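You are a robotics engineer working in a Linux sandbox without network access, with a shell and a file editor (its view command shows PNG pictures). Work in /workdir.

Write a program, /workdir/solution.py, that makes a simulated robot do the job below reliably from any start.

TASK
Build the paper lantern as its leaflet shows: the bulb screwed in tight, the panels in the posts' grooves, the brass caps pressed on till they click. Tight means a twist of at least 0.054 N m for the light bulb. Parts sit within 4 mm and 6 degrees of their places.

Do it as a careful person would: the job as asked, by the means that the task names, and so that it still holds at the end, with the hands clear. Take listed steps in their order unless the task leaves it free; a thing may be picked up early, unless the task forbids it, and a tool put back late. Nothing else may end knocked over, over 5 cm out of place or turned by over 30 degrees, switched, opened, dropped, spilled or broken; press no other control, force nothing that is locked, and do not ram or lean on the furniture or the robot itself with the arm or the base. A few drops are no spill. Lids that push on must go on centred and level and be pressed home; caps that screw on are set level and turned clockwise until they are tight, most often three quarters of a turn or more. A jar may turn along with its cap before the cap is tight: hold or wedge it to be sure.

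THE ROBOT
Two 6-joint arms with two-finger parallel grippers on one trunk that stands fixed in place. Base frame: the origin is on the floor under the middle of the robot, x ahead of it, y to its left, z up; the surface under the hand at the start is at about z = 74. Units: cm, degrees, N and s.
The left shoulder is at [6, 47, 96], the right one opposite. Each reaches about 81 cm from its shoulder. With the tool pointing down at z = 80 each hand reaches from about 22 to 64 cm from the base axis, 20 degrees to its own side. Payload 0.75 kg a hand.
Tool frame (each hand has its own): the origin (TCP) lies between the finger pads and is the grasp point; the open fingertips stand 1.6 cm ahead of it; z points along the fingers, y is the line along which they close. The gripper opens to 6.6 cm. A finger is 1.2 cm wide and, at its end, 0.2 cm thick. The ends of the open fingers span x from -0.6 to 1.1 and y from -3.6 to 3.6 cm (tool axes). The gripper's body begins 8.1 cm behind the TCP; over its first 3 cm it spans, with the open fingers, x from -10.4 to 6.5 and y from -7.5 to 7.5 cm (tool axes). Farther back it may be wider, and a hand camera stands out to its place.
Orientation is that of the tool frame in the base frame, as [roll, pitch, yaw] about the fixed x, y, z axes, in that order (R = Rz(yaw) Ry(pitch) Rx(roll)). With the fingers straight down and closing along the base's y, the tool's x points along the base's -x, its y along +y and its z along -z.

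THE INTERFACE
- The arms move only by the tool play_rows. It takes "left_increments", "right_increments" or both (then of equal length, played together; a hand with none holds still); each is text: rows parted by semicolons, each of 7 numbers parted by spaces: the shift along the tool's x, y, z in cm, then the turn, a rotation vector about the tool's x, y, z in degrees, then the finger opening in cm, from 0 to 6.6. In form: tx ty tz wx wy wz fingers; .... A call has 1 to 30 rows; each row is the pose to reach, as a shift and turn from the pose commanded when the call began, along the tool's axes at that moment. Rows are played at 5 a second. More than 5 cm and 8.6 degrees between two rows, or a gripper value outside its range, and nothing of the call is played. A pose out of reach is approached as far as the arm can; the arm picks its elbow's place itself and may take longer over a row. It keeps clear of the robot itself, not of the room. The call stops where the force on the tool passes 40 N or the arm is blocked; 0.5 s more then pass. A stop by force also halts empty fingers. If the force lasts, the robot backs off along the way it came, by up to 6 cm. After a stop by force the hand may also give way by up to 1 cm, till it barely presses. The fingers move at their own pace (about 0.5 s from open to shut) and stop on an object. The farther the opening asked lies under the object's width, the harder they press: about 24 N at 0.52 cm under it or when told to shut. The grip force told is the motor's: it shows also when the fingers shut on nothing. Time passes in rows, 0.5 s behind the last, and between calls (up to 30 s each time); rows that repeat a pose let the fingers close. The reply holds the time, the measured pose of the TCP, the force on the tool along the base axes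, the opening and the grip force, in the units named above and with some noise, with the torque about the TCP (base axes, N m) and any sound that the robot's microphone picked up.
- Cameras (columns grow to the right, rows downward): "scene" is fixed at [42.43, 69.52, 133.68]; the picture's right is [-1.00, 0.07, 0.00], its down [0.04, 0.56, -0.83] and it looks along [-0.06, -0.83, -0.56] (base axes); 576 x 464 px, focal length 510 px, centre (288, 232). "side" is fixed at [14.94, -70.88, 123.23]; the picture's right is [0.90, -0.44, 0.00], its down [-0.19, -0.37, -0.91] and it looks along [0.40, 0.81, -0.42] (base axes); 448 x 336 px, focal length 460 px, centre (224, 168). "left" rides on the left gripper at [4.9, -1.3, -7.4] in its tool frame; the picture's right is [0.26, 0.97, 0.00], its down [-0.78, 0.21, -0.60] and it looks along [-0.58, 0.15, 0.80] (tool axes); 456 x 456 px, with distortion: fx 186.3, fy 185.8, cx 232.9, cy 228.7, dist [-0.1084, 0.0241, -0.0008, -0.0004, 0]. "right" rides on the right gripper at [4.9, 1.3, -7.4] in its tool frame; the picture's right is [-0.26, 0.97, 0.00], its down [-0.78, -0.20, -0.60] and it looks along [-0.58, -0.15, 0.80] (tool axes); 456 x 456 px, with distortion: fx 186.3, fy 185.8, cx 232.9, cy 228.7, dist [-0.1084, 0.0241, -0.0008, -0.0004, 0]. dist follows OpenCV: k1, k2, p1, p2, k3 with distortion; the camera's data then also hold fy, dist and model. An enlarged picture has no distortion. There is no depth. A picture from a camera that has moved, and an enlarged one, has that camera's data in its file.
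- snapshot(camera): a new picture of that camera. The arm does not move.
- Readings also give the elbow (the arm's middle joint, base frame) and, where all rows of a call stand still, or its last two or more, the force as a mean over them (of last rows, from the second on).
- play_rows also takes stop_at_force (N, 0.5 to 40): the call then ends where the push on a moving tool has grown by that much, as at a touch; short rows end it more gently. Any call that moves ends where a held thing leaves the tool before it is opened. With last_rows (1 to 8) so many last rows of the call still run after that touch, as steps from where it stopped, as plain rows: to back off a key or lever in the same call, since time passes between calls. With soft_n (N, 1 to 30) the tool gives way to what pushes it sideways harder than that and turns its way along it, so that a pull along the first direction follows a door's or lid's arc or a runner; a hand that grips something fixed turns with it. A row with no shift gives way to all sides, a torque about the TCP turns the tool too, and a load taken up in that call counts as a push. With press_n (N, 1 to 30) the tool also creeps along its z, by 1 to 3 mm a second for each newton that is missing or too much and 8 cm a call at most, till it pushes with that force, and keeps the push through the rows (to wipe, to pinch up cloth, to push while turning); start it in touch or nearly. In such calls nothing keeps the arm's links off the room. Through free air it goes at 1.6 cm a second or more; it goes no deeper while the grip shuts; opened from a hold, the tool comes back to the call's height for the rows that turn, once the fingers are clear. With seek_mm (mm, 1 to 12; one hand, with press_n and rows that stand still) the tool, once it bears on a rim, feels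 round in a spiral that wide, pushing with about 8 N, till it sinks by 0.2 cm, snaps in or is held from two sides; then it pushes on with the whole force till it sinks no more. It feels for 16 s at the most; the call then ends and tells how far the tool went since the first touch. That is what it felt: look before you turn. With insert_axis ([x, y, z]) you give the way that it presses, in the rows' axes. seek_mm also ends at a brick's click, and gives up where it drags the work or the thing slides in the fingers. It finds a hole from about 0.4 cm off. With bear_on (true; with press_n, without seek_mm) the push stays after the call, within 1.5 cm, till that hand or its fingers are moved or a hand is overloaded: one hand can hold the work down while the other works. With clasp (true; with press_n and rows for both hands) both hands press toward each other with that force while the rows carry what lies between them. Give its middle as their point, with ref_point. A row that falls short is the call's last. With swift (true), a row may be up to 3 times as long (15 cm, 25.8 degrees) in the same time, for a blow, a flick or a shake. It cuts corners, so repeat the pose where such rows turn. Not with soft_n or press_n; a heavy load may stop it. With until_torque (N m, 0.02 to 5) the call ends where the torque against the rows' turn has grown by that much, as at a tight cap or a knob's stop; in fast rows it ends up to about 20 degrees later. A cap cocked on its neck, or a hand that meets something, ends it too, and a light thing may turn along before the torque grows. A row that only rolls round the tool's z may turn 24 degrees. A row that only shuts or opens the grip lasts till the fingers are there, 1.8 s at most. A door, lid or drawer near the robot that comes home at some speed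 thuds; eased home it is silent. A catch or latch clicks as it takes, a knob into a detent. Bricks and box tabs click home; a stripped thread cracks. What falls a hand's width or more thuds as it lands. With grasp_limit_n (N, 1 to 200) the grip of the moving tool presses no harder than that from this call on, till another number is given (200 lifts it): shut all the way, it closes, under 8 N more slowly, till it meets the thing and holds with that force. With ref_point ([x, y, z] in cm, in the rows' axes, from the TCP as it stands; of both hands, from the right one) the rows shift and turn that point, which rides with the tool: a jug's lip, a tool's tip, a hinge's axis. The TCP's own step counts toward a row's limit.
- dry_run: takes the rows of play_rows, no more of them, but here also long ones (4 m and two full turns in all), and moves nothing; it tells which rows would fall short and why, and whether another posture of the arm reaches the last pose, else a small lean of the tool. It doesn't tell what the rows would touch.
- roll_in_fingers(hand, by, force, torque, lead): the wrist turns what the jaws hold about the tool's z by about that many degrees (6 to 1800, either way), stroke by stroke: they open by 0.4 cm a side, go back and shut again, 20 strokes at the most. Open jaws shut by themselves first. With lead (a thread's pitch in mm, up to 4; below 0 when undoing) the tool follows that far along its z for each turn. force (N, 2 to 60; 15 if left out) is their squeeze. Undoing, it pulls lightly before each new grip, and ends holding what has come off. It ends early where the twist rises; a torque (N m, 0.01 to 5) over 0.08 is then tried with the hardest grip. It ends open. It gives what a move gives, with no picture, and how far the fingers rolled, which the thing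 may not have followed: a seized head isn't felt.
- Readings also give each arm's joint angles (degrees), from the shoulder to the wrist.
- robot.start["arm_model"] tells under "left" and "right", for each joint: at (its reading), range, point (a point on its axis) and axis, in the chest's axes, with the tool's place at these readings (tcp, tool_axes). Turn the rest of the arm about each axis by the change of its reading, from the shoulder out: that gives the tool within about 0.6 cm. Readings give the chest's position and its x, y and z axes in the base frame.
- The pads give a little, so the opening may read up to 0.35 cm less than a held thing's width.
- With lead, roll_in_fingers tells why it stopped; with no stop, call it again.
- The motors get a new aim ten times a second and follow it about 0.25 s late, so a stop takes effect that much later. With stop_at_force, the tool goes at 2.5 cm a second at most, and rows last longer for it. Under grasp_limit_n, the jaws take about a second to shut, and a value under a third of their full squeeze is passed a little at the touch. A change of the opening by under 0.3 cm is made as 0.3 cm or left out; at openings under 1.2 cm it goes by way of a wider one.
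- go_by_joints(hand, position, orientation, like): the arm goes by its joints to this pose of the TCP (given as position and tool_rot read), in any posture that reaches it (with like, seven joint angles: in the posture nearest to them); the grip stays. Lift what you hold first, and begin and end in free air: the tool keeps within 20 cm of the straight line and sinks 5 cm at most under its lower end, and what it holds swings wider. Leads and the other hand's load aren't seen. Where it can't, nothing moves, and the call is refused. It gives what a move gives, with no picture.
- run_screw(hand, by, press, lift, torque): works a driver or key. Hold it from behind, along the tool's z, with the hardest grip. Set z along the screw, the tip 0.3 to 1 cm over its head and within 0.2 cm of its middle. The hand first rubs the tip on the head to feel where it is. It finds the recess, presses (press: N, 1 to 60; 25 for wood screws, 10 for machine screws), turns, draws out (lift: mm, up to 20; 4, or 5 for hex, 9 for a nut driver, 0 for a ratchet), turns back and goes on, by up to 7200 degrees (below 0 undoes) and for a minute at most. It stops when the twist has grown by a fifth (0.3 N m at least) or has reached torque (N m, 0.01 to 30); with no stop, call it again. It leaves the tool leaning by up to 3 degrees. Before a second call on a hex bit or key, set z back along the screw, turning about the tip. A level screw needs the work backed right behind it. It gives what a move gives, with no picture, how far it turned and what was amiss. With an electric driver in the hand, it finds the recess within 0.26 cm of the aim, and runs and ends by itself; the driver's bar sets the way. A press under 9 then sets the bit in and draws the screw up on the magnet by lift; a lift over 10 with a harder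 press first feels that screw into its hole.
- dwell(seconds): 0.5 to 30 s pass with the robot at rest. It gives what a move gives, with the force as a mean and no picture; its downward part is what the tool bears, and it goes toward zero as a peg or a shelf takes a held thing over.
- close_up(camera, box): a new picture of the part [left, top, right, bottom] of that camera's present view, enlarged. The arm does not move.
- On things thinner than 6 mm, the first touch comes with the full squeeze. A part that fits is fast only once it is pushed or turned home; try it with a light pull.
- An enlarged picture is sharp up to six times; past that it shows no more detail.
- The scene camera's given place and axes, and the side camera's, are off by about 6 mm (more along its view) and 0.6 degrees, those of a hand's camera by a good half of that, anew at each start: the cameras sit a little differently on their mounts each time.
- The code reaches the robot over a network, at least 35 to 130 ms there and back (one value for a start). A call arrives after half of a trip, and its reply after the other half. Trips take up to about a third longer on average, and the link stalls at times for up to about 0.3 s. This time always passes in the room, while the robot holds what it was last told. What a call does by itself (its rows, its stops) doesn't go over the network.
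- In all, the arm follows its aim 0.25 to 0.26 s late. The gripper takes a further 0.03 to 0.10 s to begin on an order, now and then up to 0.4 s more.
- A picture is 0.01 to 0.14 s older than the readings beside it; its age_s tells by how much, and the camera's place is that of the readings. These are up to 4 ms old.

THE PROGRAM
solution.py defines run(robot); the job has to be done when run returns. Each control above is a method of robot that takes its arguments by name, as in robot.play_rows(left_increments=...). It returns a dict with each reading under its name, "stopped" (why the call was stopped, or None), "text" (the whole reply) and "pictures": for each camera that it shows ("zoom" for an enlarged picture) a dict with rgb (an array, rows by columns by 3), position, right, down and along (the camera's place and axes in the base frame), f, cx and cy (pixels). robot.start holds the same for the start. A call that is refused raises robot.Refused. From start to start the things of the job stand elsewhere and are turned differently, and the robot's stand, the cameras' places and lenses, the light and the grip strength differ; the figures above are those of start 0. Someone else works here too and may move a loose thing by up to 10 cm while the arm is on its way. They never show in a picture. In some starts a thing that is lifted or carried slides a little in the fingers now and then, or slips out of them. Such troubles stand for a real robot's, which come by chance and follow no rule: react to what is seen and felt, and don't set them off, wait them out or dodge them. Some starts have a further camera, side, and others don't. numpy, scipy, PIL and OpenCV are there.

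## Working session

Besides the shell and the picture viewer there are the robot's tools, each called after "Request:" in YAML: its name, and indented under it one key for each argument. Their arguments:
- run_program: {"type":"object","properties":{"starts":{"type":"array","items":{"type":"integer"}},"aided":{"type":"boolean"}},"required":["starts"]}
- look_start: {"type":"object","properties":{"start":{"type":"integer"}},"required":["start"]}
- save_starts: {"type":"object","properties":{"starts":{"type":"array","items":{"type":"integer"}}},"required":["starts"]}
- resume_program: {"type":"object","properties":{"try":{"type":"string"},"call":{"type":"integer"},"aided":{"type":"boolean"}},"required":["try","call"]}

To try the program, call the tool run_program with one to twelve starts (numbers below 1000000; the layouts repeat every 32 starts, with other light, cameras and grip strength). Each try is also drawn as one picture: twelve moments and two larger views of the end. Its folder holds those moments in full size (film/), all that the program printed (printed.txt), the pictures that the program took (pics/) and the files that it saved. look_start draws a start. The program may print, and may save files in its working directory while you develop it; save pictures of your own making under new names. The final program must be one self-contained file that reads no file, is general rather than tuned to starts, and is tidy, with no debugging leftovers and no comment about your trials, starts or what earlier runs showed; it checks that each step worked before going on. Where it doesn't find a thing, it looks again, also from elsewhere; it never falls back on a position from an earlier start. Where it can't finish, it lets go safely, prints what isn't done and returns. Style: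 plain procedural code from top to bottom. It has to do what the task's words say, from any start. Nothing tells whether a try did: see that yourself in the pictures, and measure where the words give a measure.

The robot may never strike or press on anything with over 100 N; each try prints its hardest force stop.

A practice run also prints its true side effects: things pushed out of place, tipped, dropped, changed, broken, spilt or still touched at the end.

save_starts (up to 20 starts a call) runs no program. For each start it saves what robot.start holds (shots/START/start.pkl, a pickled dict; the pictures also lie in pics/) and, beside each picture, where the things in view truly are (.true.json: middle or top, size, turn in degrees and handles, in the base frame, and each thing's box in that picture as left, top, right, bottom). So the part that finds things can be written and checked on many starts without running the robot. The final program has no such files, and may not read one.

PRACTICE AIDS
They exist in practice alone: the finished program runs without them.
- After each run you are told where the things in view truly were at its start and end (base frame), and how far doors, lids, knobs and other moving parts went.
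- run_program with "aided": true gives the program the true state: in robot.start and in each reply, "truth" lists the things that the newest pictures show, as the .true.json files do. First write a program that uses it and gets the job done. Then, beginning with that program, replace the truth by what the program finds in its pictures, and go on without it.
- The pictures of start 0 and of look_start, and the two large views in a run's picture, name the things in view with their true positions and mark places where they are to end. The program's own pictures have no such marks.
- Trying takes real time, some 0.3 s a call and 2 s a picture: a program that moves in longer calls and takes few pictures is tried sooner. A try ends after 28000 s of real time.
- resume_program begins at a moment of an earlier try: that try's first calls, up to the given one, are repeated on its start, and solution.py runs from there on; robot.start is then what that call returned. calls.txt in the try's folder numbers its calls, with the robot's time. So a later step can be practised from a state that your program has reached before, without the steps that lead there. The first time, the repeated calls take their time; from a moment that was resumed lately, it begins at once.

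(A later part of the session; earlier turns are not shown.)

```bash
cd /workdir && cat src/e_motion.py
```

```text
# ---------------------------------------------------------------- keeping clear of things

FAR = 6.0
GROUND = [(np.eye(4), np.array([((20, -120, 60), (120, 120, TABLE - 0.01))])),
          (np.eye(4), np.array([((-30, -70, 70), (18.5, 70, 84))]))]


def box_list(bodies):
    """The poses of the middles of all the bodies' boxes, and their half sizes."""
    return (np.concatenate([pose[..., None, :, :] @ shift(*boxes.mean(1).T) for pose, boxes in bodies], -3),
            np.concatenate([(boxes[:, 1] - boxes[:, 0]) / 2 for _, boxes in bodies]))


def gaps(moving, fixed, far=FAR):
    """For each of the moving bodies' stacked poses, their distance from the fixed boxes (by separating axes)."""
    (a, half_a), (b, half_b) = box_list(moving), fixed
    local = ((a[:, :, None, None, :3, 3] - b[:, None, :3, 3]) @ b[:, :3, :3])[..., 0, :]
    rough = np.linalg.norm(np.maximum(np.abs(local) - half_b, 0), axis=-1) - np.linalg.norm(half_a, axis=1)[:, None]
    n, k, m = np.nonzero(rough < far)
    own = np.swapaxes(a[n, k, :3, :3], 1, 2) @ b[m, :3, :3]
    square = np.broadcast_to(np.eye(3), own.shape)
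    axes = unit(np.concatenate([square, own, np.cross(square[:, :, None], own[:, None] + 1e-7).reshape(-1, 9, 3)], 1))
    apart = (np.abs(axes @ local[n, k, m, :, None]) - np.abs(axes) @ half_b[m, :, None]
             - np.abs(axes @ np.swapaxes(own, 1, 2)) @ half_a[k, :, None])
    result = np.full(len(a), far)
    np.minimum.at(result, n, apart.max(1)[:, 0])
    return result


def grown(bodies, margin):
    return [(pose, boxes + np.array([[-margin], [margin]])) for pose, boxes in bodies]


def holder_of(cell, name):
    while name is not None and name not in HANDS:
        name = cell["parents"][name]
    return name


def arm_at(cell, hand, q, opening=None):
    """The bodies of an arm at these joint angles, with the part that it holds."""
    arm, links = cell["arms"][hand], link_poses(shoulder(cell, hand), q)
    bodies = arm_bodies(hand, links, arm["width"] if opening is None else opening)
    return bodies + [(links[6] @ cell["poses"][name], shape_of(name)["boxes"]) for name in [arm["holds"]] if name]


def loose_bodies(cell, without=()):
    return [(pose_of(cell, name), shape_of(name)["boxes"]) for name in parts(cell)
            if name not in without and cell["parents"][name] not in without and not holder_of(cell, name)]


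def room(cell, without=(), more=()):
    """The boxes of everything but the arms."""
    return box_list(GROUND + cell["scenery"] + cell["ceiling"] + loose_bodies(cell, without) + list(more))


def other_arm(cell, hand):
    return grown(arm_at(cell, OTHER[hand], joints(cell, OTHER[hand])), 2.0)


# ---------------------------------------------------------------- finding a way

JOINT_REACH = np.array([45, 45, 35, 20, 22, 12])


def finely(way, step=1.0):
    """More postures along a way through the joints' space, so that no part of the arm goes far between two."""
    way = np.asarray(way)
    along = np.r_[0, np.cumsum(np.linalg.norm(np.diff(way, axis=0) * JOINT_REACH, axis=1) + 1e-6)]
    places = np.union1d(along, np.arange(0, along[-1], step))
    return np.stack([np.interp(places, along, joint) for joint in way.T], 1)


def straight_way(cell, hand, start, end):
    count = int(np.linalg.norm(start[:3, 3] - end[:3, 3]) / 0.7) + 3
    return posture(shoulder(cell, hand), between(start, end, np.linspace(0, 1, count)))


def find_way(cell, hand, goal, margin, fixed):
    """Postures that lead to the goal with a margin, which may be less near tight ends. None if there are none."""
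    base, rng = shoulder(cell, hand), cell["random"]
    ends = np.array([joints(cell, hand), goal])
    tools = forward(base, ends)
    tight = gaps(arm_at(cell, hand, ends), fixed)

    def clear(qs):
        from_ends = np.linalg.norm((qs[:, None] - ends) * JOINT_REACH, axis=2)
        needed = np.minimum(margin, (tight - 0.15 + 0.1 * from_ends).min(1))
        return gaps(arm_at(cell, hand, qs), fixed, margin + 0.1) >= needed

    if clear(finely(ends, 1.5)).all():
        return ends
    beside = [shift(0, 0, up) @ tools @ shift(0, 0, -back) for up in (0, 3, 7, 12, 18) for back in (0, 3, 8)][1:]
    around = (ends[0] + rng.uniform(size=(90, 1)) * (ends[1] - ends[0])
              + DEG * rng.normal((0, -18, 0, 0, 0, 0), (14, 14, 18, 20, 22, 22), (90, 6)))
    nodes = np.clip(np.concatenate([posture(base, np.concatenate(beside)), around]), *JOINT_RANGE)
    nodes = np.concatenate([ends, nodes[clear(nodes)]])
    cost = np.linalg.norm((nodes[:, None] - nodes) * JOINT_REACH, axis=2) + 4
    checked = set()
    for _ in range(500):
        before = dijkstra(cost, indices=0, return_predecessors=True)[1]
        if before[1] < 0:
            break
        route = [1]
        while route[0]:
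            route.insert(0, before[route[0]])
        for a, b in zip(route, route[1:]):
            if (a, b) not in checked and not clear(finely(nodes[[a, b]], 1.5)).all():
                cost[a, b] = cost[b, a] = np.inf
                break
            checked.add((a, b))
        else:
            return nodes[route]
    return None


# ---------------------------------------------------------------- moving
# A joint trails its command: by its friction, in the direction that it last turned, and by what it
# sags. Both grow with the lever of the hand's weight. What is left over is learned on the spot as a trim.

FRICTION = DEG * np.array([[0.11, 0.03, 0.2, 0.17, 0.22, 0.12], [0, 0.016, 0.0075, 0, 0, 0]])
SAG = DEG * np.array([[0, 0.18, 0, 0, 0, 0], [0, 0.027, 0.013, 0.06, 0.03, 0]])
STIFFNESS = np.array([43, 265, 227, 10.4, 37, 10.4]) * 100
PARKED = {"left": DEG * np.array([-55, -45, 105, 0, 100, 0]), "right": DEG * np.array([55, -45, 105, 0, 100, 0])}


def torques(links, point, force):
    return np.r_[force, np.cross(point, force)] @ joint_twists(links)


def give(cell, hand, links, force):
    """How far the joints give way when the hand exerts a force at the foot of what it holds, or at its tips."""
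    held = cell["arms"][hand]["holds"]
    return torques(links, apply(links[6], cell["poses"][held][:3, 3] if held else TIPS), force) / STIFFNESS


def aim_for(cell, hand, q):
    """The command that brings an arm to a true posture."""
    arm, links = cell["arms"][hand], link_poses(shoulder(cell, hand), q)
    levers = torques(links, apply(links[6], (0, 0, -12)), Z)
    lag = arm["way"] * (FRICTION[0] + FRICTION[1] * np.abs(levers)) + SAG[0] + SAG[1] * levers
    return q - joints(cell, hand) + arm["read"] + lag + arm["trim"] + give(cell, hand, links, arm["lift"] * Z)


def play(cell, hand, aims, opening=None, **options):
    """Sends rows that command these joint angles. Gives the robot's last reply."""
    arm = cell["arms"][hand]
    if opening is not None:
        arm["opening"] = opening
    for first in range(0, len(aims), 30):
        chunk = np.clip(aims[first:first + 30], *JOINT_ENDS)
        steps = inverse(forward(SHOULDER[hand], arm["aim"])) @ forward(SHOULDER[hand], chunk)
        rows = [np.r_[to_twist(step) / (1, 1, 1, DEG, DEG, DEG), arm["opening"]] for step in steps]
        text = "; ".join(" ".join(f"{value:.4f}" for value in row) for row in rows)
        reply = note(cell, cell["robot"].play_rows(**{hand + "_increments": text}, **options))
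        arm["aim"] = chunk[-1]
        reply["stopped"] = reply["stopped"] or "out of reach" in reply["text"]
        if reply["stopped"]:
            restate_aim(cell, hand)
        if arm["holds"] and arm["width"] < 0.2:
            name, arm["holds"], arm["lift"] = arm["holds"], None, 0
            lose(cell, name)
            raise RuntimeError(f"{name} is no longer in the hand")
        if reply["stopped"]:
            break
    return reply


def restate_aim(cell, hand):
    """After the robot has moved or stopped by itself, commands the pose at which the hand is."""
    arm = cell["arms"][hand]
    arm.update(trim=np.zeros(6), way=np.zeros(6), goal=joints(cell, hand))
    arm["aim"] = np.clip(aim_for(cell, hand, arm["goal"]), *JOINT_ENDS)
    tool = forward(SHOULDER[hand], arm["aim"])
    angles = np.insert(arm["aim"] * JOINT_SIGN[hand] / DEG, 2, 0)
    orientation = Rotation.from_matrix(tool[:3, :3]).as_euler("xyz", True)
    try:
        note(cell, cell["robot"].go_by_joints(hand=hand, position=tool[:3, 3].tolist(),
                                              orientation=orientation.tolist(), like=angles.tolist()))
    except cell["robot"].Refused:
        pass


def follow(cell, hand, way, pace=3.0, hold=0, **options):
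    """Moves along a way of true postures, by about pace cm a row. Gives the robot's last reply."""
    arm = cell["arms"][hand]
    way = finely(way, 0.5)
    aims, arm["goal"] = [arm["aim"]], way[-1]
    for before, q in zip(way, way[1:]):
        arm["way"] = np.clip(arm["way"] + (q - before) / (0.05 * DEG), -1, 1)
        arm["trim"] = arm["trim"] * np.exp(-np.abs(q - before).max() / (30 * DEG))
        aims.append(aim_for(cell, hand, q))
    tools = forward(SHOULDER[hand], np.array(aims))
    steps = np.abs(np.diff(aims, axis=0)).max(1) / (2.0 * DEG)
    for k, step in enumerate(inverse(tools[:-1]) @ tools[1:]):
        twist = to_twist(step)
        steps[k] = max(steps[k], np.linalg.norm(twist[:3]), np.linalg.norm(twist[3:]) / (1.8 * DEG)) + 1e-9
    along = np.r_[0, np.cumsum(steps)]
    count = int(along[-1] / pace) + 1
    share = np.arange(1, count + 1) / count
    places = np.r_[share - 0.5 * np.sin(2 * np.pi * share) / (2 * np.pi), np.ones(hold)] * along[-1]
    return play(cell, hand, np.stack([np.interp(places, along, joint) for joint in np.array(aims).T], 1), **options)


def go_straight(cell, hand, pose, pace=1.5, **options):
    return follow(cell, hand, straight_way(cell, hand, pose_of(cell, hand), pose), pace, **options)


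def push(cell, hand, steps, pace=0.8, **options):
    """Goes on from the last goal through tool poses, each with a force that the hand exerts if it is held there."""
    qs = [posture(shoulder(cell, hand), tool) for tool, _ in steps]
    way = [q + give(cell, hand, link_poses(shoulder(cell, hand), q), force) for q, (_, force) in zip(qs, steps)]
    return follow(cell, hand, [cell["arms"][hand]["goal"]] + way, pace, **options)


def borne(cell, hand):
    """Whether something pushes the hand up harder than the joints' friction explains."""
    return cell["arms"][hand]["force"][2] > 9


def settle(cell, hand, pose, tolerance=0.2, point=(0, 0, 0), tries=4):
    """Brings a point of the tool, in free air, to where it is with the tool at this pose."""
    arm, goal = cell["arms"][hand], posture(shoulder(cell, hand), pose)
    reply = go_straight(cell, hand, pose, 1.2)
    for _ in range(tries):
        there = np.linalg.norm(apply(pose_of(cell, hand), point) - apply(pose, point)) < tolerance
        if there or reply["stopped"] or borne(cell, hand):
            break
        miss = goal - joints(cell, hand)
        arm["trim"] = arm["trim"] + np.clip(0.5 * miss, -0.5 * DEG, 0.5 * DEG)
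        reply = follow(cell, hand, [joints(cell, hand), goal], 1.5)


def set_fingers(cell, hand, opening, **options):
    return play(cell, hand, np.array([cell["arms"][hand]["aim"]] * 3), opening, **options)


def travel(cell, hand, goal, pace=3.0, **options):
    """Goes to a posture round all that is known. Tells whether the hand got there."""
    for margin in (2.5, 1.6, 1.0):
        way = find_way(cell, hand, goal, margin, room(cell, more=other_arm(cell, hand)))
        if way is not None:
            return not follow(cell, hand, way, pace * min(1, margin / 2), **options)["stopped"]
    return False


def make_room(cell, hand, postures):
    """Parks the other arm if this one, on its way through these postures, would come near it."""
    way = finely(np.concatenate([[joints(cell, hand)], postures]), 4.0)
    if gaps(arm_at(cell, hand, way), box_list(other_arm(cell, hand))).min() < 3:
        travel(cell, OTHER[hand], PARKED[OTHER[hand]])
```

```bash
cd /workdir && ./lg 048_start145 see | awk '/fit_next panel/{c++} c>=2' | sed -n 1,90p | cut -c1-180
```

```text
[333 622s] ===== fit_next panel
[333 622s] pick_up right panel 2 lean 30 az 93 at [-2.74  0.   12.25] [51.78 -0.23 74.47] yaw 90.0 tilt 1.6
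[335 628s]    see 335 right panel 2 q0.72 n422 s1  [ 0.02  0.08 -0.01] [ 0.  0. -0.]
[340 634s]    see 340 right panel 2 q0.65 n465 s4  [-1.6  -0.15 -0.25] [-0.8  7.   0.1]
[341 634s]    see 341 scene panel 2 q0.74 n426 s23  [-0.24  0.09  0.61] [ 0.7  3.4 -0.1]
[341 634s]   -> line_up None sd 0.157 mm [518.6 -20.  793.7] deg [-7.1  9.  89.7]
[341 634s]   -> pick_up width 0.38
[343 639s]    see 343 scene base q0.56 n235 s0  [-0.02  0.04 -0.  ] [-0.   0.   0.1]
[343 639s]    see 343 scene post 4 q0.82 n126 s1  [-0.03  0.02 -0.  ] [ 0.1  0.2 -0.3]
[343 639s]    see 343 scene post 3 q0.85 n190 s10  [-0.02 -0.02 -0.02] [-2.5 -0.5 -0.1]
[343 639s]    see 343 scene panel 2 q0.62 n334 s16  [ 1.1  -0.01  0.55] [ 0.2 -8.2 -0.6]
[344 639s]    see 344 right base q0.54 n115 s1  [-0.01 -0.03 -0.06] [-0.   0.  -0.1]
[344 639s]    see 344 right post 4 q0.59 n58 s1  [ 0.01 -0.01  0.01] [-0.1  0.1  0.2]
[344 639s]    see 344 right post 3 q0.72 n98 s2  [-0.04  0.02  0.03] [-0.  -0.   0.2]
[344 639s]    see 344 right panel 2 q0.64 n353 s2  [-0.    0.    0.02] [-0.1  0.2  0.2]
[344 639s]   -> line_up base sd 0.055 mm [ 60.4   7.  203.5] deg [  7.5  -5.9 100.1]
[347 643s]   -> hover mm [ 1.9  0.4 -0.1] deg [-0.2 -0.1  0.1]
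[348 644s]   -> ease_in mm [-0.2 -2.7  3.9] deg [-0.3 -0.5 -0.3] F [0. 0. 0.] read [ 0.2 -2.4  6.7]
[349 649s]   -> ease_in mm [-4.4 -5.5  3.5] deg [-0.8 -0.1 -0.6] F [0. 0. 0.] read [-7.5 -4.8  3.6]
[350 652s]   -> ease_in mm [-4.3 -6.   4.1] deg [-0.7 -0.1 -0.3] F [0. 0. 0.] read [ 5.  -1.5  3.9]
[351 657s]   -> ease_in mm [-1.7 -3.9  3.5] deg [-0.1 -0.4 -0.4] F [0. 0. 0.] read [-7.4 -4.6  2.6]
[352 657s]    see 352 scene base q0.50 n263 s1  [-0.    0.05  0.01] [-0.  0.  0.]
[352 657s]    see 352 scene post 4 q0.91 n140 s2  [ 0.01 -0.   -0.  ] [-0.3  0.9  0.3]
[352 657s]    see 352 scene post 3 q0.73 n226 s20 WIDER [ 0.1   0.05 -0.01] [ 8.4 -3.8 -2. ]
[352 657s]    see 352 scene panel 2 q0.08 n408 s2 REJECTED [-0.02 -0.2  -0.13] [-0.8 -0.5 -0.4]
[353 657s]    see 353 left base q0.42 n196 s8  [ 0.07 -0.04  0.02] [-0.1 -0.   0.1]
[353 657s]    see 353 left post 4 q0.52 n153 s1  [0.01 0.   0.02] [ 0.  -0.   0.6]
[353 657s]    see 353 left post 3 q0.63 n214 s6  [-0.13  0.13 -0.11] [ 1.1  0.8 -0.4]
[353 657s]    see 353 left panel 2 q0.15 n348 s5 REJECTED [-0.25 -0.18  0.32] [-0.8  0.9  0.3]
[354 657s]    see 354 right base q0.60 n90 s0  [0.05 0.03 0.05] [ 0.1 -0.   0. ]
[354 657s]    see 354 right post 4 q0.74 n110 s11  [-0.   -0.02  0.02] [ 0.4 -0.1  0.3]
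[354 657s]    see 354 right post 3 q0.58 n175 s16  [ 0.18 -0.1  -0.  ] [-0.2 -0.1  0.4]
[354 657s]    see 354 right panel 2 q0.30 n314 s8 REJECTED [ 0.19  0.62 -0.01] [ 2.8 -0.3  0.2]
[355 657s]    see 355 side base q0.70 n121 s1  [-0.05 -0.05  0.07] [-0.   0.1  0.1]
[355 657s]    see 355 side post 4 q0.71 n124 s3  [-0.09  0.    0.04] [ 0.2 -0.   0. ]
[355 657s]    see 355 side post 3 q0.55 n31 s3  [ 0.02 -0.02  0.01] [0.  0.2 0.1]
[355 657s]    see 355 side panel 2 q0.61 n153 s9  [0.52 0.16 0.13] [ 1.1 -2.5 -2.8]
[356 657s]    see 356 scene base q0.57 n287 s1  [ 0.    0.01 -0.  ] [-0.  0. -0.]
[356 657s]    see 356 scene post 4 q0.85 n150 s2  [-0.    0.    0.01] [-0.1 -0.  -0.2]
[356 657s]    see 356 scene post 3 q0.74 n230 s2  [-0.   -0.02  0.02] [-0.1  0.1  0.1]
[356 657s]    see 356 scene panel 2 q0.05 n379 s2 REJECTED [-0.33  0.03  0.1 ] [ 0.1  1.3 -0. ]
[357 657s]    see 357 left base q0.44 n206 s2  [ 0.03 -0.01 -0.  ] [-0. -0.  0.]
[357 657s]    see 357 left post 4 q0.53 n148 s1  [ 0.01 -0.    0.01] [ 0.  -0.   0.2]
[357 657s]    see 357 left post 3 q0.62 n216 s1  [-0.01  0.02  0.  ] [ 0.1  0.  -0.2]
[357 657s]    see 357 left panel 2 q0.11 n366 s1 REJECTED [ 0.02 -0.01 -0.09] [-0.1  0.4 -0. ]
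[359 665s]    see 359 left base q0.54 n166 s2  [-0.05  0.    0.03] [-0.1  0.   0.1]
[359 665s]    see 359 left post 4 q0.49 n167 s3  [-0.02  0.   -0.01] [-0.1 -0.1 -0. ]
[359 665s]    see 359 left post 3 q0.73 n176 s2  [ 0.02 -0.01  0.04] [-0.   0.  -0.2]
[359 665s]    see 359 left panel 2 q0.08 n350 s1 REJECTED [-0.08 -0.01 -0.07] [-0.   0.3 -0. ]
[359 665s]   -> line_up base sd 0.338 mm [ 56.6   2.3 154.8] deg [ 3.  -1.4 86.7]
[359 665s]   -> in_grooves False [[[10.41, -0.61], [0.64, 0.01]], [[0.22, 1.9], [0.3, 11.57]]]
[360 671s]   -> ease_in mm [-1.6 -4.5  4.7] deg [-0.2 -0.6 -0.3] F [0. 0. 0.] read [-7.3 -4.   3.6]
[361 671s]    see 361 scene base q0.40 n266 s3 REJECTED [-0.01  0.17 -0.  ] [-0.   0.   0.2]
[361 671s]    see 361 scene post 4 q0.77 n124 s7  [ 0.13 -0.05  0.  ] [ 0.6  1.7 -0.3]
[361 671s]    see 361 scene post 3 q0.71 n245 s4  [-0.01 -0.04  0.01] [1.4 0.3 0.1]
[361 671s]    see 361 scene panel 2 q0.07 n380 s1 REJECTED [-0.04 -0.22  0.08] [-0.9 -0.1 -0.8]
[362 671s]    see 362 left base q0.36 n158 s1 REJECTED [ 0.04 -0.04  0.  ] [-0.   0.   0.3]
[362 671s]    see 362 left post 4 q0.47 n150 s1  [-0.03 -0.01  0.  ] [-0.   0.1  0.4]
[362 671s]    see 362 left post 3 q0.72 n175 s8  [-0.05  0.05 -0.  ] [ 0.7  0.6 -0.3]
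[362 671s]    see 362 left panel 2 q0.09 n305 s3 REJECTED [-1.01 -0.29 -0.07] [-1.2  4.5 -0.4]
[363 671s]    see 363 right base q0.52 n78 s4  [0.09 0.06 0.  ] [ 0.  -0.1 -0.4]
[363 671s]    see 363 right post 4 q0.56 n97 s10  [ 0.02  0.06 -0.02] [-0.6  0.2  0.3]
[363 671s]    see 363 right post 3 q0.72 n106 s14  [ 0.1  -0.03 -0.01] [0.  0.2 0.3]
[363 671s]    see 363 right panel 2 q0.34 n231 s6 REJECTED [0.81 0.48 0.13] [ 2.2 -3.2 -0.1]
[364 671s]    see 364 side base q0.29 n125 s3 REJECTED [ 0.01  0.01 -0.02] [ 0.  -0.  -0.3]
[364 671s]    see 364 side post 4 q0.71 n84 s1  [0.01 0.03 0.  ] [ 0.2 -0.1 -0.1]
[364 671s]    see 364 side post 3 q0.35 n38 s4 REJECTED [ 0.03 -0.02 -0.  ] [0.1 0.2 0.4]
[364 671s]    see 364 side panel 2 q0.47 n140 s4  [0.68 0.42 0.16] [ 2.2 -3.3 -0.3]
[365 671s]    see 365 left base q0.35 n167 s5 REJECTED [-0.04 -0.02 -0.01] [-0.   0.   0.3]
[365 671s]    see 365 left post 4 q0.46 n155 s0  [-0.    0.   -0.01] [0. 0. 0.]
[365 671s]    see 365 left post 3 q0.73 n176 s1  [-0.01  0.01 -0.  ] [ 0.1  0.  -0.1]
[365 671s]    see 365 left panel 2 q0.06 n335 s1 REJECTED [-0.23  0.02  0.03] [ 0.1  1.  -0. ]
[366 671s]    see 366 scene base q0.37 n280 s17 REJECTED [-0.08  0.05  0.01] [-0.  -0.   0.4]
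[366 671s]    see 366 scene post 4 q0.76 n137 s3  [ 0.02 -0.01 -0.  ] [0. 0. 0.]
[366 671s]    see 366 scene post 3 q0.76 n245 s1  [ 0.   -0.01  0.01] [ 0.1 -0.   0.2]
[366 671s]    see 366 scene panel 2 q0.06 n351 s3 REJECTED [-0.37  0.05  0.21] [0.2 1.7 0. ]
[368 677s]    see 368 left base q0.31 n140 s1 REJECTED [-0.06  0.03 -0.06] [-0.   0.1  0.1]
[368 677s]    see 368 left post 4 q0.49 n96 s7  [-0.11 -0.19  0.46] [-0.3  0.2  0.1]
[368 677s]    see 368 left post 3 q0.65 n167 s14  [ 0.07 -0.11  0.02] [-0.1 -0.  -0.2]
[368 677s]    see 368 left panel 2 q0.10 n297 s3 REJECTED [-0.1   0.03 -0.01] [-0.1 -1.1 -0. ]
[368 677s]   -> line_up base sd 0.389 mm [ 53.8   3.6 147. ] deg [ 4.5 -1.4 89.3]
[368 677s]   -> in_grooves False [[[10.04, -0.19], [0.3, 0.05]], [[0.32, 2.28], [0.01, 11.84]]]
[369 680s]   -> ease_in mm [-0.6  0.3  1.3] deg [-0.   0.2  0.1] F [0. 0. 0.] read [ 0.6  1.5 -3.2]
[369 680s] regrip right [ 30.76 -28.73  74.03] yaw 150.0 tilt 0.0 lean 27 az 148 -> lean -10 az -30
[370 680s]    see 370 scene frame q0.74 n930 s7  [-0.06 -0.12  0.05] [ 0.  -0.   0.1]
[372 687s]    see 372 left panel 2 q0.07 n558 s2 REJECTED [0.28 0.2  0.1 ] [ 0.9 -2.4 -0.1]
[373 687s]    see 373 side panel 2 q0.09 n612 s1 REJECTED [0.34 0.12 0.09] [ 0.6 -0.4 -0.1]
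[374 687s]    see 374 right panel 2 q0.17 n356 s4 REJECTED [0.23 0.36 0.18] [ 1.9 -1.  -1.2]
[375 687s]    see 375 scene panel 2 q0.23 n284 s5 REJECTED [1.39 0.16 0.23] [ 0.8 -6.1 -0.6]
[376 687s]    see 376 left panel 2 q0.05 n552 s1 REJECTED [-2.59  0.07 -0.35] [ 0.4 13.5 -0.6]
```

```bash
cd /workdir && grep -h "no longer in the hand" runs/0[34]*/printed.txt | sed 's/ [0-9] / /' | sort | uniq -c; ls -d runs/0[34]*_start* | wc -l; grep -l "bulb is no longer" runs/0[34]*/printed.txt; grep -l "panel . is no longer" runs/0[34]*/printed.txt;  grep -l "post . is no longer" runs/0[34]*/printed.txt
```

```text
      4 Trouble: bulb is no longer in the hand.
     23 Trouble: cap is no longer in the hand.
      6 Trouble: frame is no longer in the hand.
      6 Trouble: panel is no longer in the hand.
      1 Trouble: post is no longer in the hand.
143
runs/032_start33/printed.txt
runs/036_start100/printed.txt
runs/037_start24/printed.txt
runs/048_start141/printed.txt
runs/035_start69/printed.txt
runs/037_start25/printed.txt
runs/044_start55/printed.txt
runs/044_start58/printed.txt
runs/047_start137/printed.txt
runs/048_start145/printed.txt
runs/047_start133/printed.txt
```

```bash
cd /workdir && ./vw 048_start145 4 400 335 340 341 343 344 352 353 354 355 359 372 374
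```

```text
(no output)
```

View /tmp/m.png

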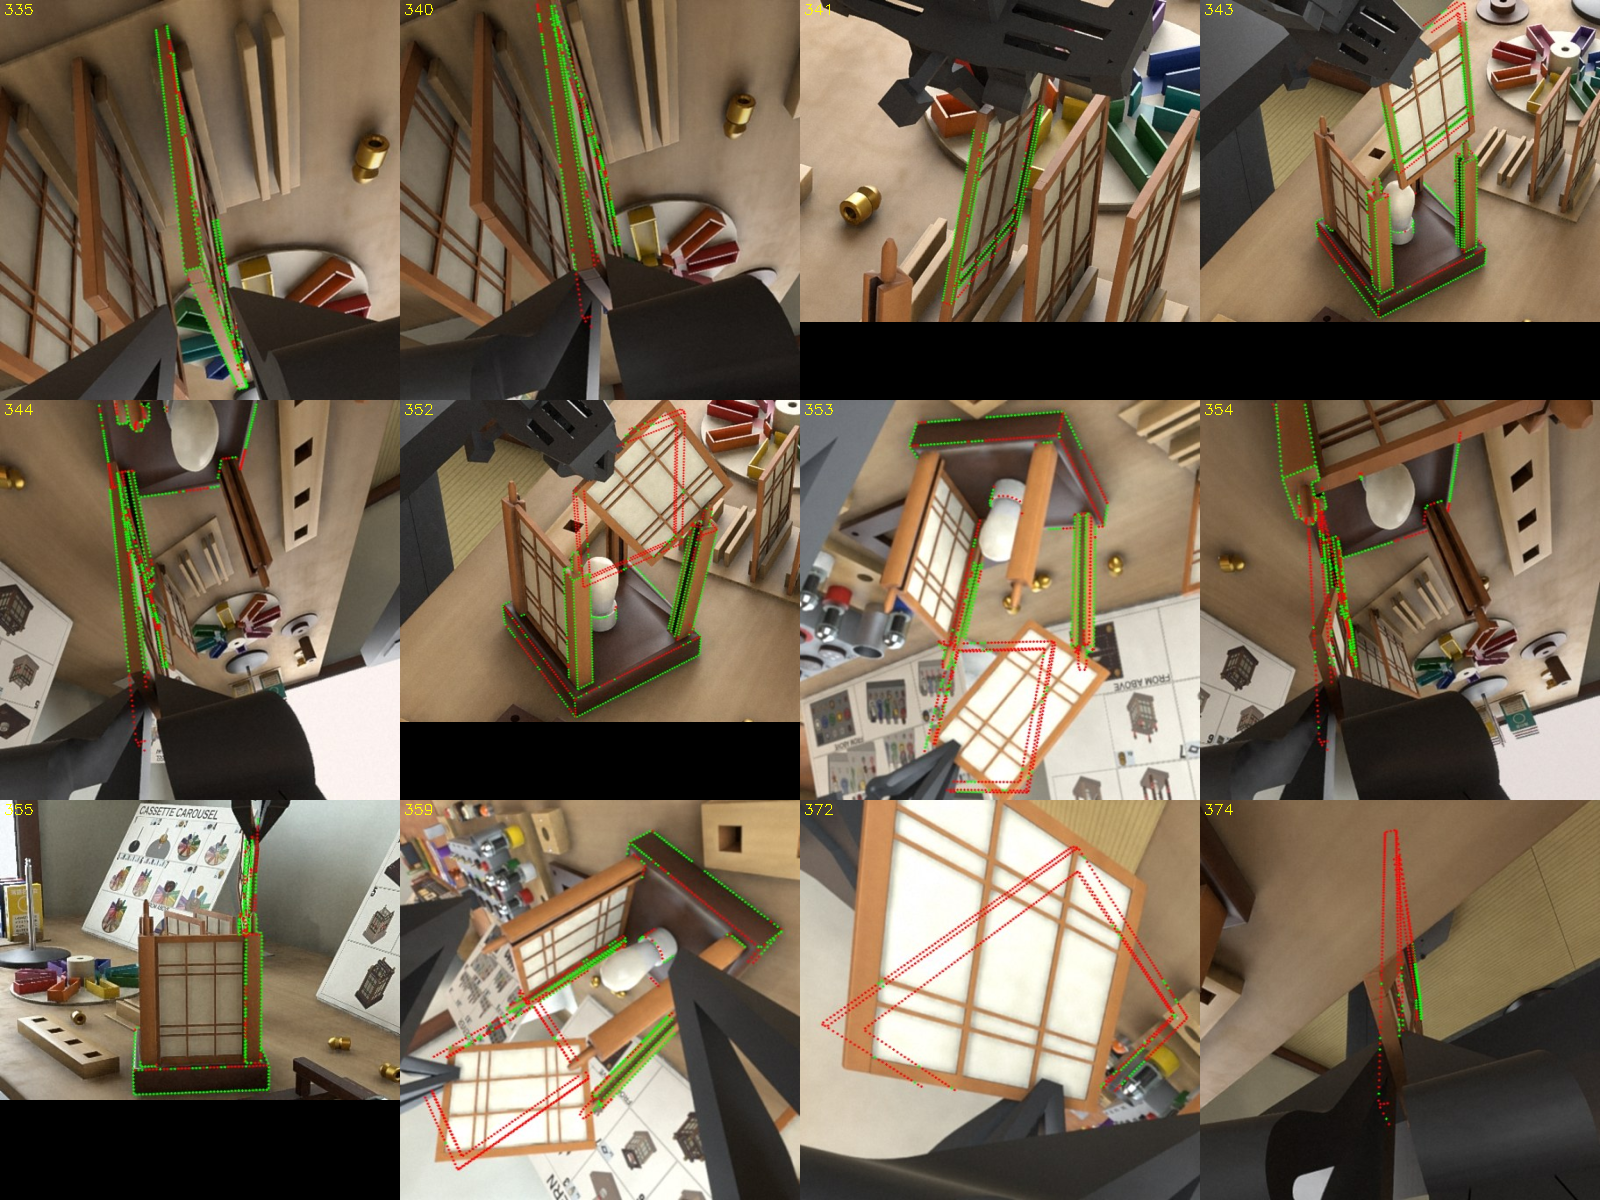

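```bash
cd /workdir && ./lg 048_start143 | awk '/fit_next panel/{c++} c>=1' | sed -n 1,110p | cut -c1-170
```

```text
[318 592s] ===== fit_next panel
[318 592s] pick_up left panel 2 lean 10 az -100 at [-0.3   0.   12.15] [46.78 20.13 74.47] yaw 90.1 tilt 1.7
[326 612s]   -> line_up None sd 0.152 mm [468.3 201.2 788.3] deg [ 1.3  1.  90. ]
[326 612s]   -> pick_up width 0.40
[328 617s]   -> line_up base sd 0.077 mm [-66.    4.5 195.1] deg [  0.4   0.  100.9]
[329 619s]   -> hover mm [-0.6  0.6 -1.5] deg [ 0.1 -0.  -0.3]
[330 620s]   -> ease_in mm [-1.   0.4  0.5] deg [ 0.   0.  -0.2] F [0. 0. 0.] read [ 6.8 -8.9  2.5]
[331 626s]   -> ease_in mm [-1.1  0.2 -1.2] deg [0.1 0.2 0.1] F [0. 0. 0.] read [ 7.9 -9.1  2.2]
[332 629s]   -> ease_in mm [ 1.4  0.3 -2. ] deg [ 0.3 -0.4  0.2] F [0. 0. 0.] read [-7.3  7.7 -4.1]
[333 634s]   -> ease_in mm [-0.7 -1.1 -0.9] deg [ 0.1  0.  -0.2] F [0. 0. 0.] read [  8.6 -10.4   3.3]
[335 634s]   -> line_up base sd 0.037 mm [-53.1  -0.9 150.2] deg [ 0.1  0.2 89.7]
[335 634s]   -> in_grooves True [[[0.67, -0.01], [10.47, -0.04]], [[0.35, 10.29], [0.04, 0.5]]]
[336 637s]   -> ease_in mm [-0.6 -0.1 -1.5] deg [ 0.   0.2 -0.2] F [-0. -0. -0.] read [ 0.8 -1.6  2.7]
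[337 638s]   -> ease_in mm [-0.7  0.1 -0.6] deg [ 0.   0.2 -0.3] F [-0. -0. -0.] read [ 1.6 -1.3  2.1]
[338 640s]   -> ease_in mm [-1.7 -1.8  5. ] deg [-0.2  0.3 -0.1] F [-0. -0. -1.] read [ 1.  -0.5 11.6]
[338 640s] let_go left panel 2 [35.55  6.38 77.33] yaw 88.9 tilt 0.4 lean 11 az -89
[345 647s]   -> is_seated panel 2 1 True mm [-2.3 -0.9  4.9] deg [ 0.2  0.6 -0.4]
[345 647s] CHECKPOINT fit_next 6
[345 647s] ===== fit_next panel
[345 647s] pick_up left panel 1 lean -10 az 80 at [-0.3   0.   12.05] [42.76 20.1  74.48] yaw 90.1 tilt 1.8
[352 662s]   -> line_up None sd 0.226 mm [427.1 206.7 786.8] deg [ 0.5 -2.8 92. ]
[352 662s]   -> pick_up width 0.40
[355 666s]   -> line_up base sd 0.043 mm [  2.3  62.5 196.5] deg [-0.1  2.1  8.7]
[356 668s]   -> hover mm [-0.4  0.4  0.1] deg [ 0.1  0.1 -0. ]
[357 670s]   -> ease_in mm [-0.2  0.4 -0.6] deg [ 0.1 -0.  -0.2] F [0. 0. 0.] read [ 8.9 -8.   2.2]
[358 674s]   -> ease_in mm [ 1.9  0.2 -0.7] deg [ 0.2 -0.   0.1] F [0. 0. 0.] read [ 4.7 -6.8  1.3]
[359 677s]   -> ease_in mm [ 2.5 -0.4 -0.8] deg [-0.  -0.1  0.2] F [0. 0. 0.] read [-6.   7.3 -3.1]
[360 682s]   -> ease_in mm [-0.3 -1.  -0.7] deg [ 0.2 -0.   0.2] F [0. 0. 0.] read [ 7.3 -8.2  1.1]
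[362 682s]   -> line_up base sd 0.035 mm [ -0.2  53.7 149.7] deg [0.3 0.1 0.3]
[362 682s]   -> in_grooves True [[[0.55, -0.03], [10.35, -0.13]], [[0.0, 10.41], [0.11, 0.61]]]
[363 685s]   -> ease_in mm [0.6 1.  0. ] deg [ 0.   0.1 -0. ] F [-0. -0. -0.] read [ 1.6 -2.2  2.1]
[364 686s]   -> ease_in mm [ 0.9 -0.3  0.8] deg [-0.1  0.1  0. ] F [-0. -0. -0.] read [ 1.  -1.1  3.2]
[365 688s]   -> ease_in mm [ 2.8 -1.8  5.9] deg [-0.6 -0.4 -0. ] F [-0. -0. -1.] read [-1.1  0.  11.5]
[365 688s] let_go left panel 1 [41.21 11.74 77.43] yaw -1.2 tilt 0.7 lean -11 az -5
[371 698s]   -> is_seated panel 1 0 True mm [ 1.9 -0.9  5.2] deg [-0.   0.   0.4]
[371 698s] CHECKPOINT fit_next 7
[371 698s] ===== fit_next panel
[371 698s] pick_up left panel 3 lean -30 az -87 at [-1.24  0.   11.95] [50.81 20.15 74.47] yaw 90.1 tilt 1.8
[378 713s]   -> line_up None sd 0.163 mm [508.7 200.2 788.6] deg [-1.5 -1.9 89.8]
[378 713s]   -> pick_up width 0.40
[380 716s]   -> line_up base sd 0.071 mm [ 62.6  -4.3 194.2] deg [  0.1  -0.2 100.4]
[381 718s]   -> hover mm [-0.4  0.4 -1. ] deg [ 0.2 -0.1 -0.1]
[382 719s]   -> ease_in mm [-0.6  0.2 -0.5] deg [ 0.2 -0.1  0.1] F [0. 0. 0.] read [11.8 -8.9  2.4]
[383 726s]   -> ease_in mm [-0.7  1.7 -0.8] deg [ 0.1 -0.1 -0.2] F [0. 0. 0.] read [-9.1  8.  -2.7]
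[384 730s]   -> ease_in mm [-3.5  1.8 -0.8] deg [ 0.1  0.3 -0.1] F [0. 0. 0.] read [-8.9  6.4 -1.9]
[385 736s]   -> ease_in mm [ 0.2  0.9 -1.9] deg [ 0.1 -0.3  0.1] F [0. 0. 0.] read [-9.1  6.9 -3.3]
[387 736s]    see 387 side post 2 q0.61 n176 s5 WIDER [0.05 0.   0.01] [ 4.4 -1.5 -1.2]
[388 736s]    see 388 right post 1 q0.86 n175 s3 WIDER [-0.04  0.02  0.05] [ 0.8 -1.9  2.9]
[388 736s]   -> line_up base sd 0.054 mm [ 53.8   1.  148.8] deg [ 0.2  0.  90.3]
[388 736s]   -> in_grooves False [[[10.62, -0.31], [0.82, -0.03]], [[0.72, 0.9], [0.78, 10.69]]]
[390 745s]   -> ease_in mm [-0.2  0.9 -1.9] deg [ 0.  -0.2 -0.2] F [0. 0. 0.] read [-8.8  7.1 -2.9]
[393 745s]   -> line_up base sd 0.049 mm [ 53.8   0.3 138.9] deg [ 0.4 -0.3 89.9]
[393 745s]   -> in_grooves False [[[10.48, -0.2], [0.69, 0.02]], [[0.64, 0.84], [0.93, 10.63]]]
[394 748s]   -> ease_in mm [ 0.2 -1.2 -2.4] deg [ 0.  -0.3  0.1] F [0. 0. 0.] read [-10.4   9.5  -5.3]
[400 760s]   -> line_up base sd 0.042 mm [ 63.6  -5.9 195.6] deg [ -0.1  -0.1 101.2]
[402 764s]   -> hover mm [-0.4  0.5  0.9] deg [0. 0. 0.]
[403 765s]   -> ease_in mm [ 0.1 -0.8  2.5] deg [-0.2 -0.1 -0.1] F [0. 0. 0.] read [10.9 -8.3  2.7]
[405 773s]   -> ease_in mm [-0.1  0.8 -0.8] deg [ 0.1 -0.1  0. ] F [0. 0. 0.] read [-9.8  6.4 -4.3]
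[406 777s]   -> ease_in mm [-3.2  1.7 -0.2] deg [ 0.3  0.2 -0.2] F [0. 0. 0.] read [-7.8  4.4 -2.7]
[407 784s]   -> ease_in mm [ 0.7  0.9 -1.1] deg [ 0.1 -0.3 -0.2] F [0. 0. 0.] read [-10.6   6.3  -3.7]
[409 784s]   -> line_up base sd 0.050 mm [ 54.1  -0.2 149.1] deg [ 0.1  0.  89.6]
[409 784s]   -> in_grooves False [[[10.33, -0.07], [0.53, 0.01]], [[0.6, 1.13], [0.94, 10.91]]]
[411 792s]   -> ease_in mm [-0.7 -0.2 -1.1] deg [-0.1 -0.1 -0.2] F [0. 0. 0.] read [-9.5  6.5 -3.7]
[413 792s]   -> line_up base sd 0.050 mm [ 55.1  -1.  140.3] deg [-0.1 -0.3 89.6]
[413 792s]   -> in_grooves False [[[10.28, -0.02], [0.48, -0.03]], [[0.47, 1.2], [0.76, 10.99]]]
[414 795s]   -> ease_in mm [ 0.   1.8 -3.4] deg [ 0.4 -0.1 -0.1] F [0. 0. 0.] read [-10.7   8.1  -5.1]
[420 807s]   -> line_up base sd 0.046 mm [ 60.7   5.  194. ] deg [ 0.7  0.5 78.4]
[421 810s]   -> hover mm [-0.7  0.5 -0.3] deg [0.3 0.  0. ]
[422 811s]   -> ease_in mm [ 0.  -0.2 -1.3] deg [ 0.1 -0.2 -0. ] F [0. 0. 0.] read [13.4 -9.8  2.8]
[424 820s]   -> ease_in mm [ 0.  -0.7 -2.2] deg [-0.  -0.2  0.1] F [0. 0. 0.] read [-11.9   8.8  -3.9]
[425 824s]   -> ease_in mm [ 2.  -2.5 -1.4] deg [-0.1 -0.2 -0. ] F [0. 0. 0.] read [11.9 -9.4  1.9]
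[426 830s]   -> ease_in mm [-0.7  1.2 -1.3] deg [ 0.3 -0.  -0.1] F [0. 0. 0.] read [-8.9  6.5 -3.8]
[428 830s]   -> line_up base sd 0.038 mm [ 52.9  -0.1 149.2] deg [ 0.4  0.  90.8]
[428 830s]   -> in_grooves False [[[10.35, 0.06], [0.55, 0.04]], [[0.91, 1.03], [1.05, 10.82]]]
[430 839s]   -> ease_in mm [-0.5  1.5 -0.8] deg [ 0.3 -0.1 -0. ] F [0. 0. 0.] read [-9.2  7.5 -3. ]
[431 839s]   -> line_up base sd 0.054 mm [ 52.4  -0.6 140. ] deg [ 0.3  0.3 90. ]
[431 839s]   -> in_grooves False [[[10.29, 0.04], [0.49, 0.08]], [[0.78, 0.98], [0.97, 10.77]]]
[432 841s]   -> ease_in mm [-0.4 -0.2 -1.9] deg [-0.1  0.2  0.2] F [0. 0. 0.] read [-10.    9.1  -5.5]
[437 852s]    see 437 right base q0.42 n201 s2 REJECTED [-0.03 -0.05  0.11] [-0.  -0.1  0.1]
[438 852s]   -> line_up base sd 0.048 mm [ 65.    6.6 193.3] deg [-0.2  0.2 79. ]
[439 855s]   -> hover mm [-0.8 -0.4 -1.7] deg [0.1 0.1 0. ]
[440 857s]   -> ease_in mm [-0.7 -0.6 -1.6] deg [ 0.  -0.1  0. ] F [0. 0. 0.] read [14.3 -9.8  2.7]
[442 867s]   -> ease_in mm [ 0.   0.4 -1.3] deg [ 0.3 -0.3  0. ] F [0. 0. 0.] read [-11.8   8.7  -5. ]
[443 871s]   -> ease_in mm [ 1.3 -1.9 -2.1] deg [ 0.1 -0.2  0.4] F [0. 0. 0.] read [ 8.1 -5.6  0.5]
[445 879s]   -> ease_in mm [-1.   0.5 -1.2] deg [ 0.2 -0.  -0.1] F [0. 0. 0.] read [-9.2  8.2 -3.9]
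[448 879s]   -> line_up base sd 0.064 mm [ 51.4  -0.6 149.9] deg [ 0.9 -0.4 93. ]
[448 879s]   -> in_grooves False [[[10.27, 0.58], [0.49, 0.04]], [[1.16, 0.97], [0.94, 10.76]]]
[450 889s]   -> ease_in mm [ 0.   0.9 -1.3] deg [ 0.  -0.  -0.1] F [0. 0. 0.] read [-9.8  7.7 -2.3]
[452 889s]    see 452 scene panel 3 q0.57 n239 s3 WIDER [-0.66 -0.24  0.13] [-1.1  2.3 -1.8]
[453 889s]   -> line_up base sd 0.071 mm [ 56.8   3.3 137.4] deg [-0.9 -0.1 89. ]
[453 889s]   -> in_grooves False [[[10.71, -0.33], [0.91, -0.17]], [[0.21, 0.56], [0.73, 10.34]]]
[454 892s]   -> ease_in mm [-0.6  0.4 -1.6] deg [0.1 0.1 0.2] F [0. 0. 0.] read [-11.    8.3  -5.5]
[461 905s]   -> line_up base sd 0.041 mm [ 64.5 -11.9 195.6] deg [ 0.5  0.7 99.3]
[462 908s]   -> hover mm [-1.1  0.2 -0.6] deg [ 0.  -0.  -0.2]
[463 910s]   -> ease_in mm [-0.1  0.4 -0.9] deg [ 0.1 -0.1  0.1] F [0. 0. 0.] read [11.8 -9.6  1.9]
[464 916s]   -> ease_in mm [-0.6  1.3 -0.5] deg [ 0.2 -0.1 -0.2] F [0. 0. 0.] read [-9.2  7.6 -4. ]
[465 920s]   -> ease_in mm [-3.   0.8 -0.3] deg [ 0.1  0.2 -0. ] F [0. 0. 0.] read [-5.9  2.8 -2.1]
[466 926s]   -> ease_in mm [-0.3  1.  -1.5] deg [-0.  -0.2 -0.1] F [0. 0. 0.] read [-9.3  8.3 -3.7]
[468 926s]   -> line_up base sd 0.037 mm [ 53.5   0.6 148.7] deg [ 0.3 -0.2 90. ]
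[468 926s]   -> in_grooves False [[[10.39, -0.02], [0.59, 0.04]], [[0.72, 0.89], [0.95, 10.68]]]
[470 935s]   -> ease_in mm [-1.6  1.6 -1.6] deg [ 0.2 -0.   0.1] F [0. 0. 0.] read [-9.5  7.1 -3.4]
[471 935s]   -> line_up base sd 0.054 mm [ 51.6  -1.3 139.3] deg [ 0.5  0.2 90.3]
[471 935s]   -> in_grooves False [[[10.25, 0.14], [0.45, 0.08]], [[0.83, 1.03], [0.83, 10.82]]]
[472 937s]   -> ease_in mm [ 0.1  0.1 -2.4] deg [-0.   0.1  0.1] F [0. 0. 0.] read [-10.1   7.6  -5.4]
[478 949s]   -> line_up base sd 0.045 mm [ 68.   -8.3 200.9] deg [ -1.6  -0.4 100.8]
[479 951s]   -> hover mm [-0.4  0.3 -0.8] deg [-0.1 -0.2 -0.1]
[480 953s]   -> ease_in mm [ 0.1  0.5 -1.3] deg [-0.  -0.2 -0.1] F [0. 0. 0.] read [11.8 -9.3  2.3]
[482 960s]   -> ease_in mm [-0.2  2.2 -1.3] deg [ 0.2 -0.2 -0.1] F [0. 0. 0.] read [-9.4  6.9 -3.8]
[483 964s]   -> ease_in mm [-3.   1.3 -0.6] deg [-0.   0.2  0. ] F [0. 0. 0.] read [-9.9  6.1 -3.2]
[485 972s]   -> ease_in mm [-0.4  0.2 -0.9] deg [-0.1 -0.2 -0.2] F [0. 0. 0.] read [-9.6  7.3 -3.3]
```

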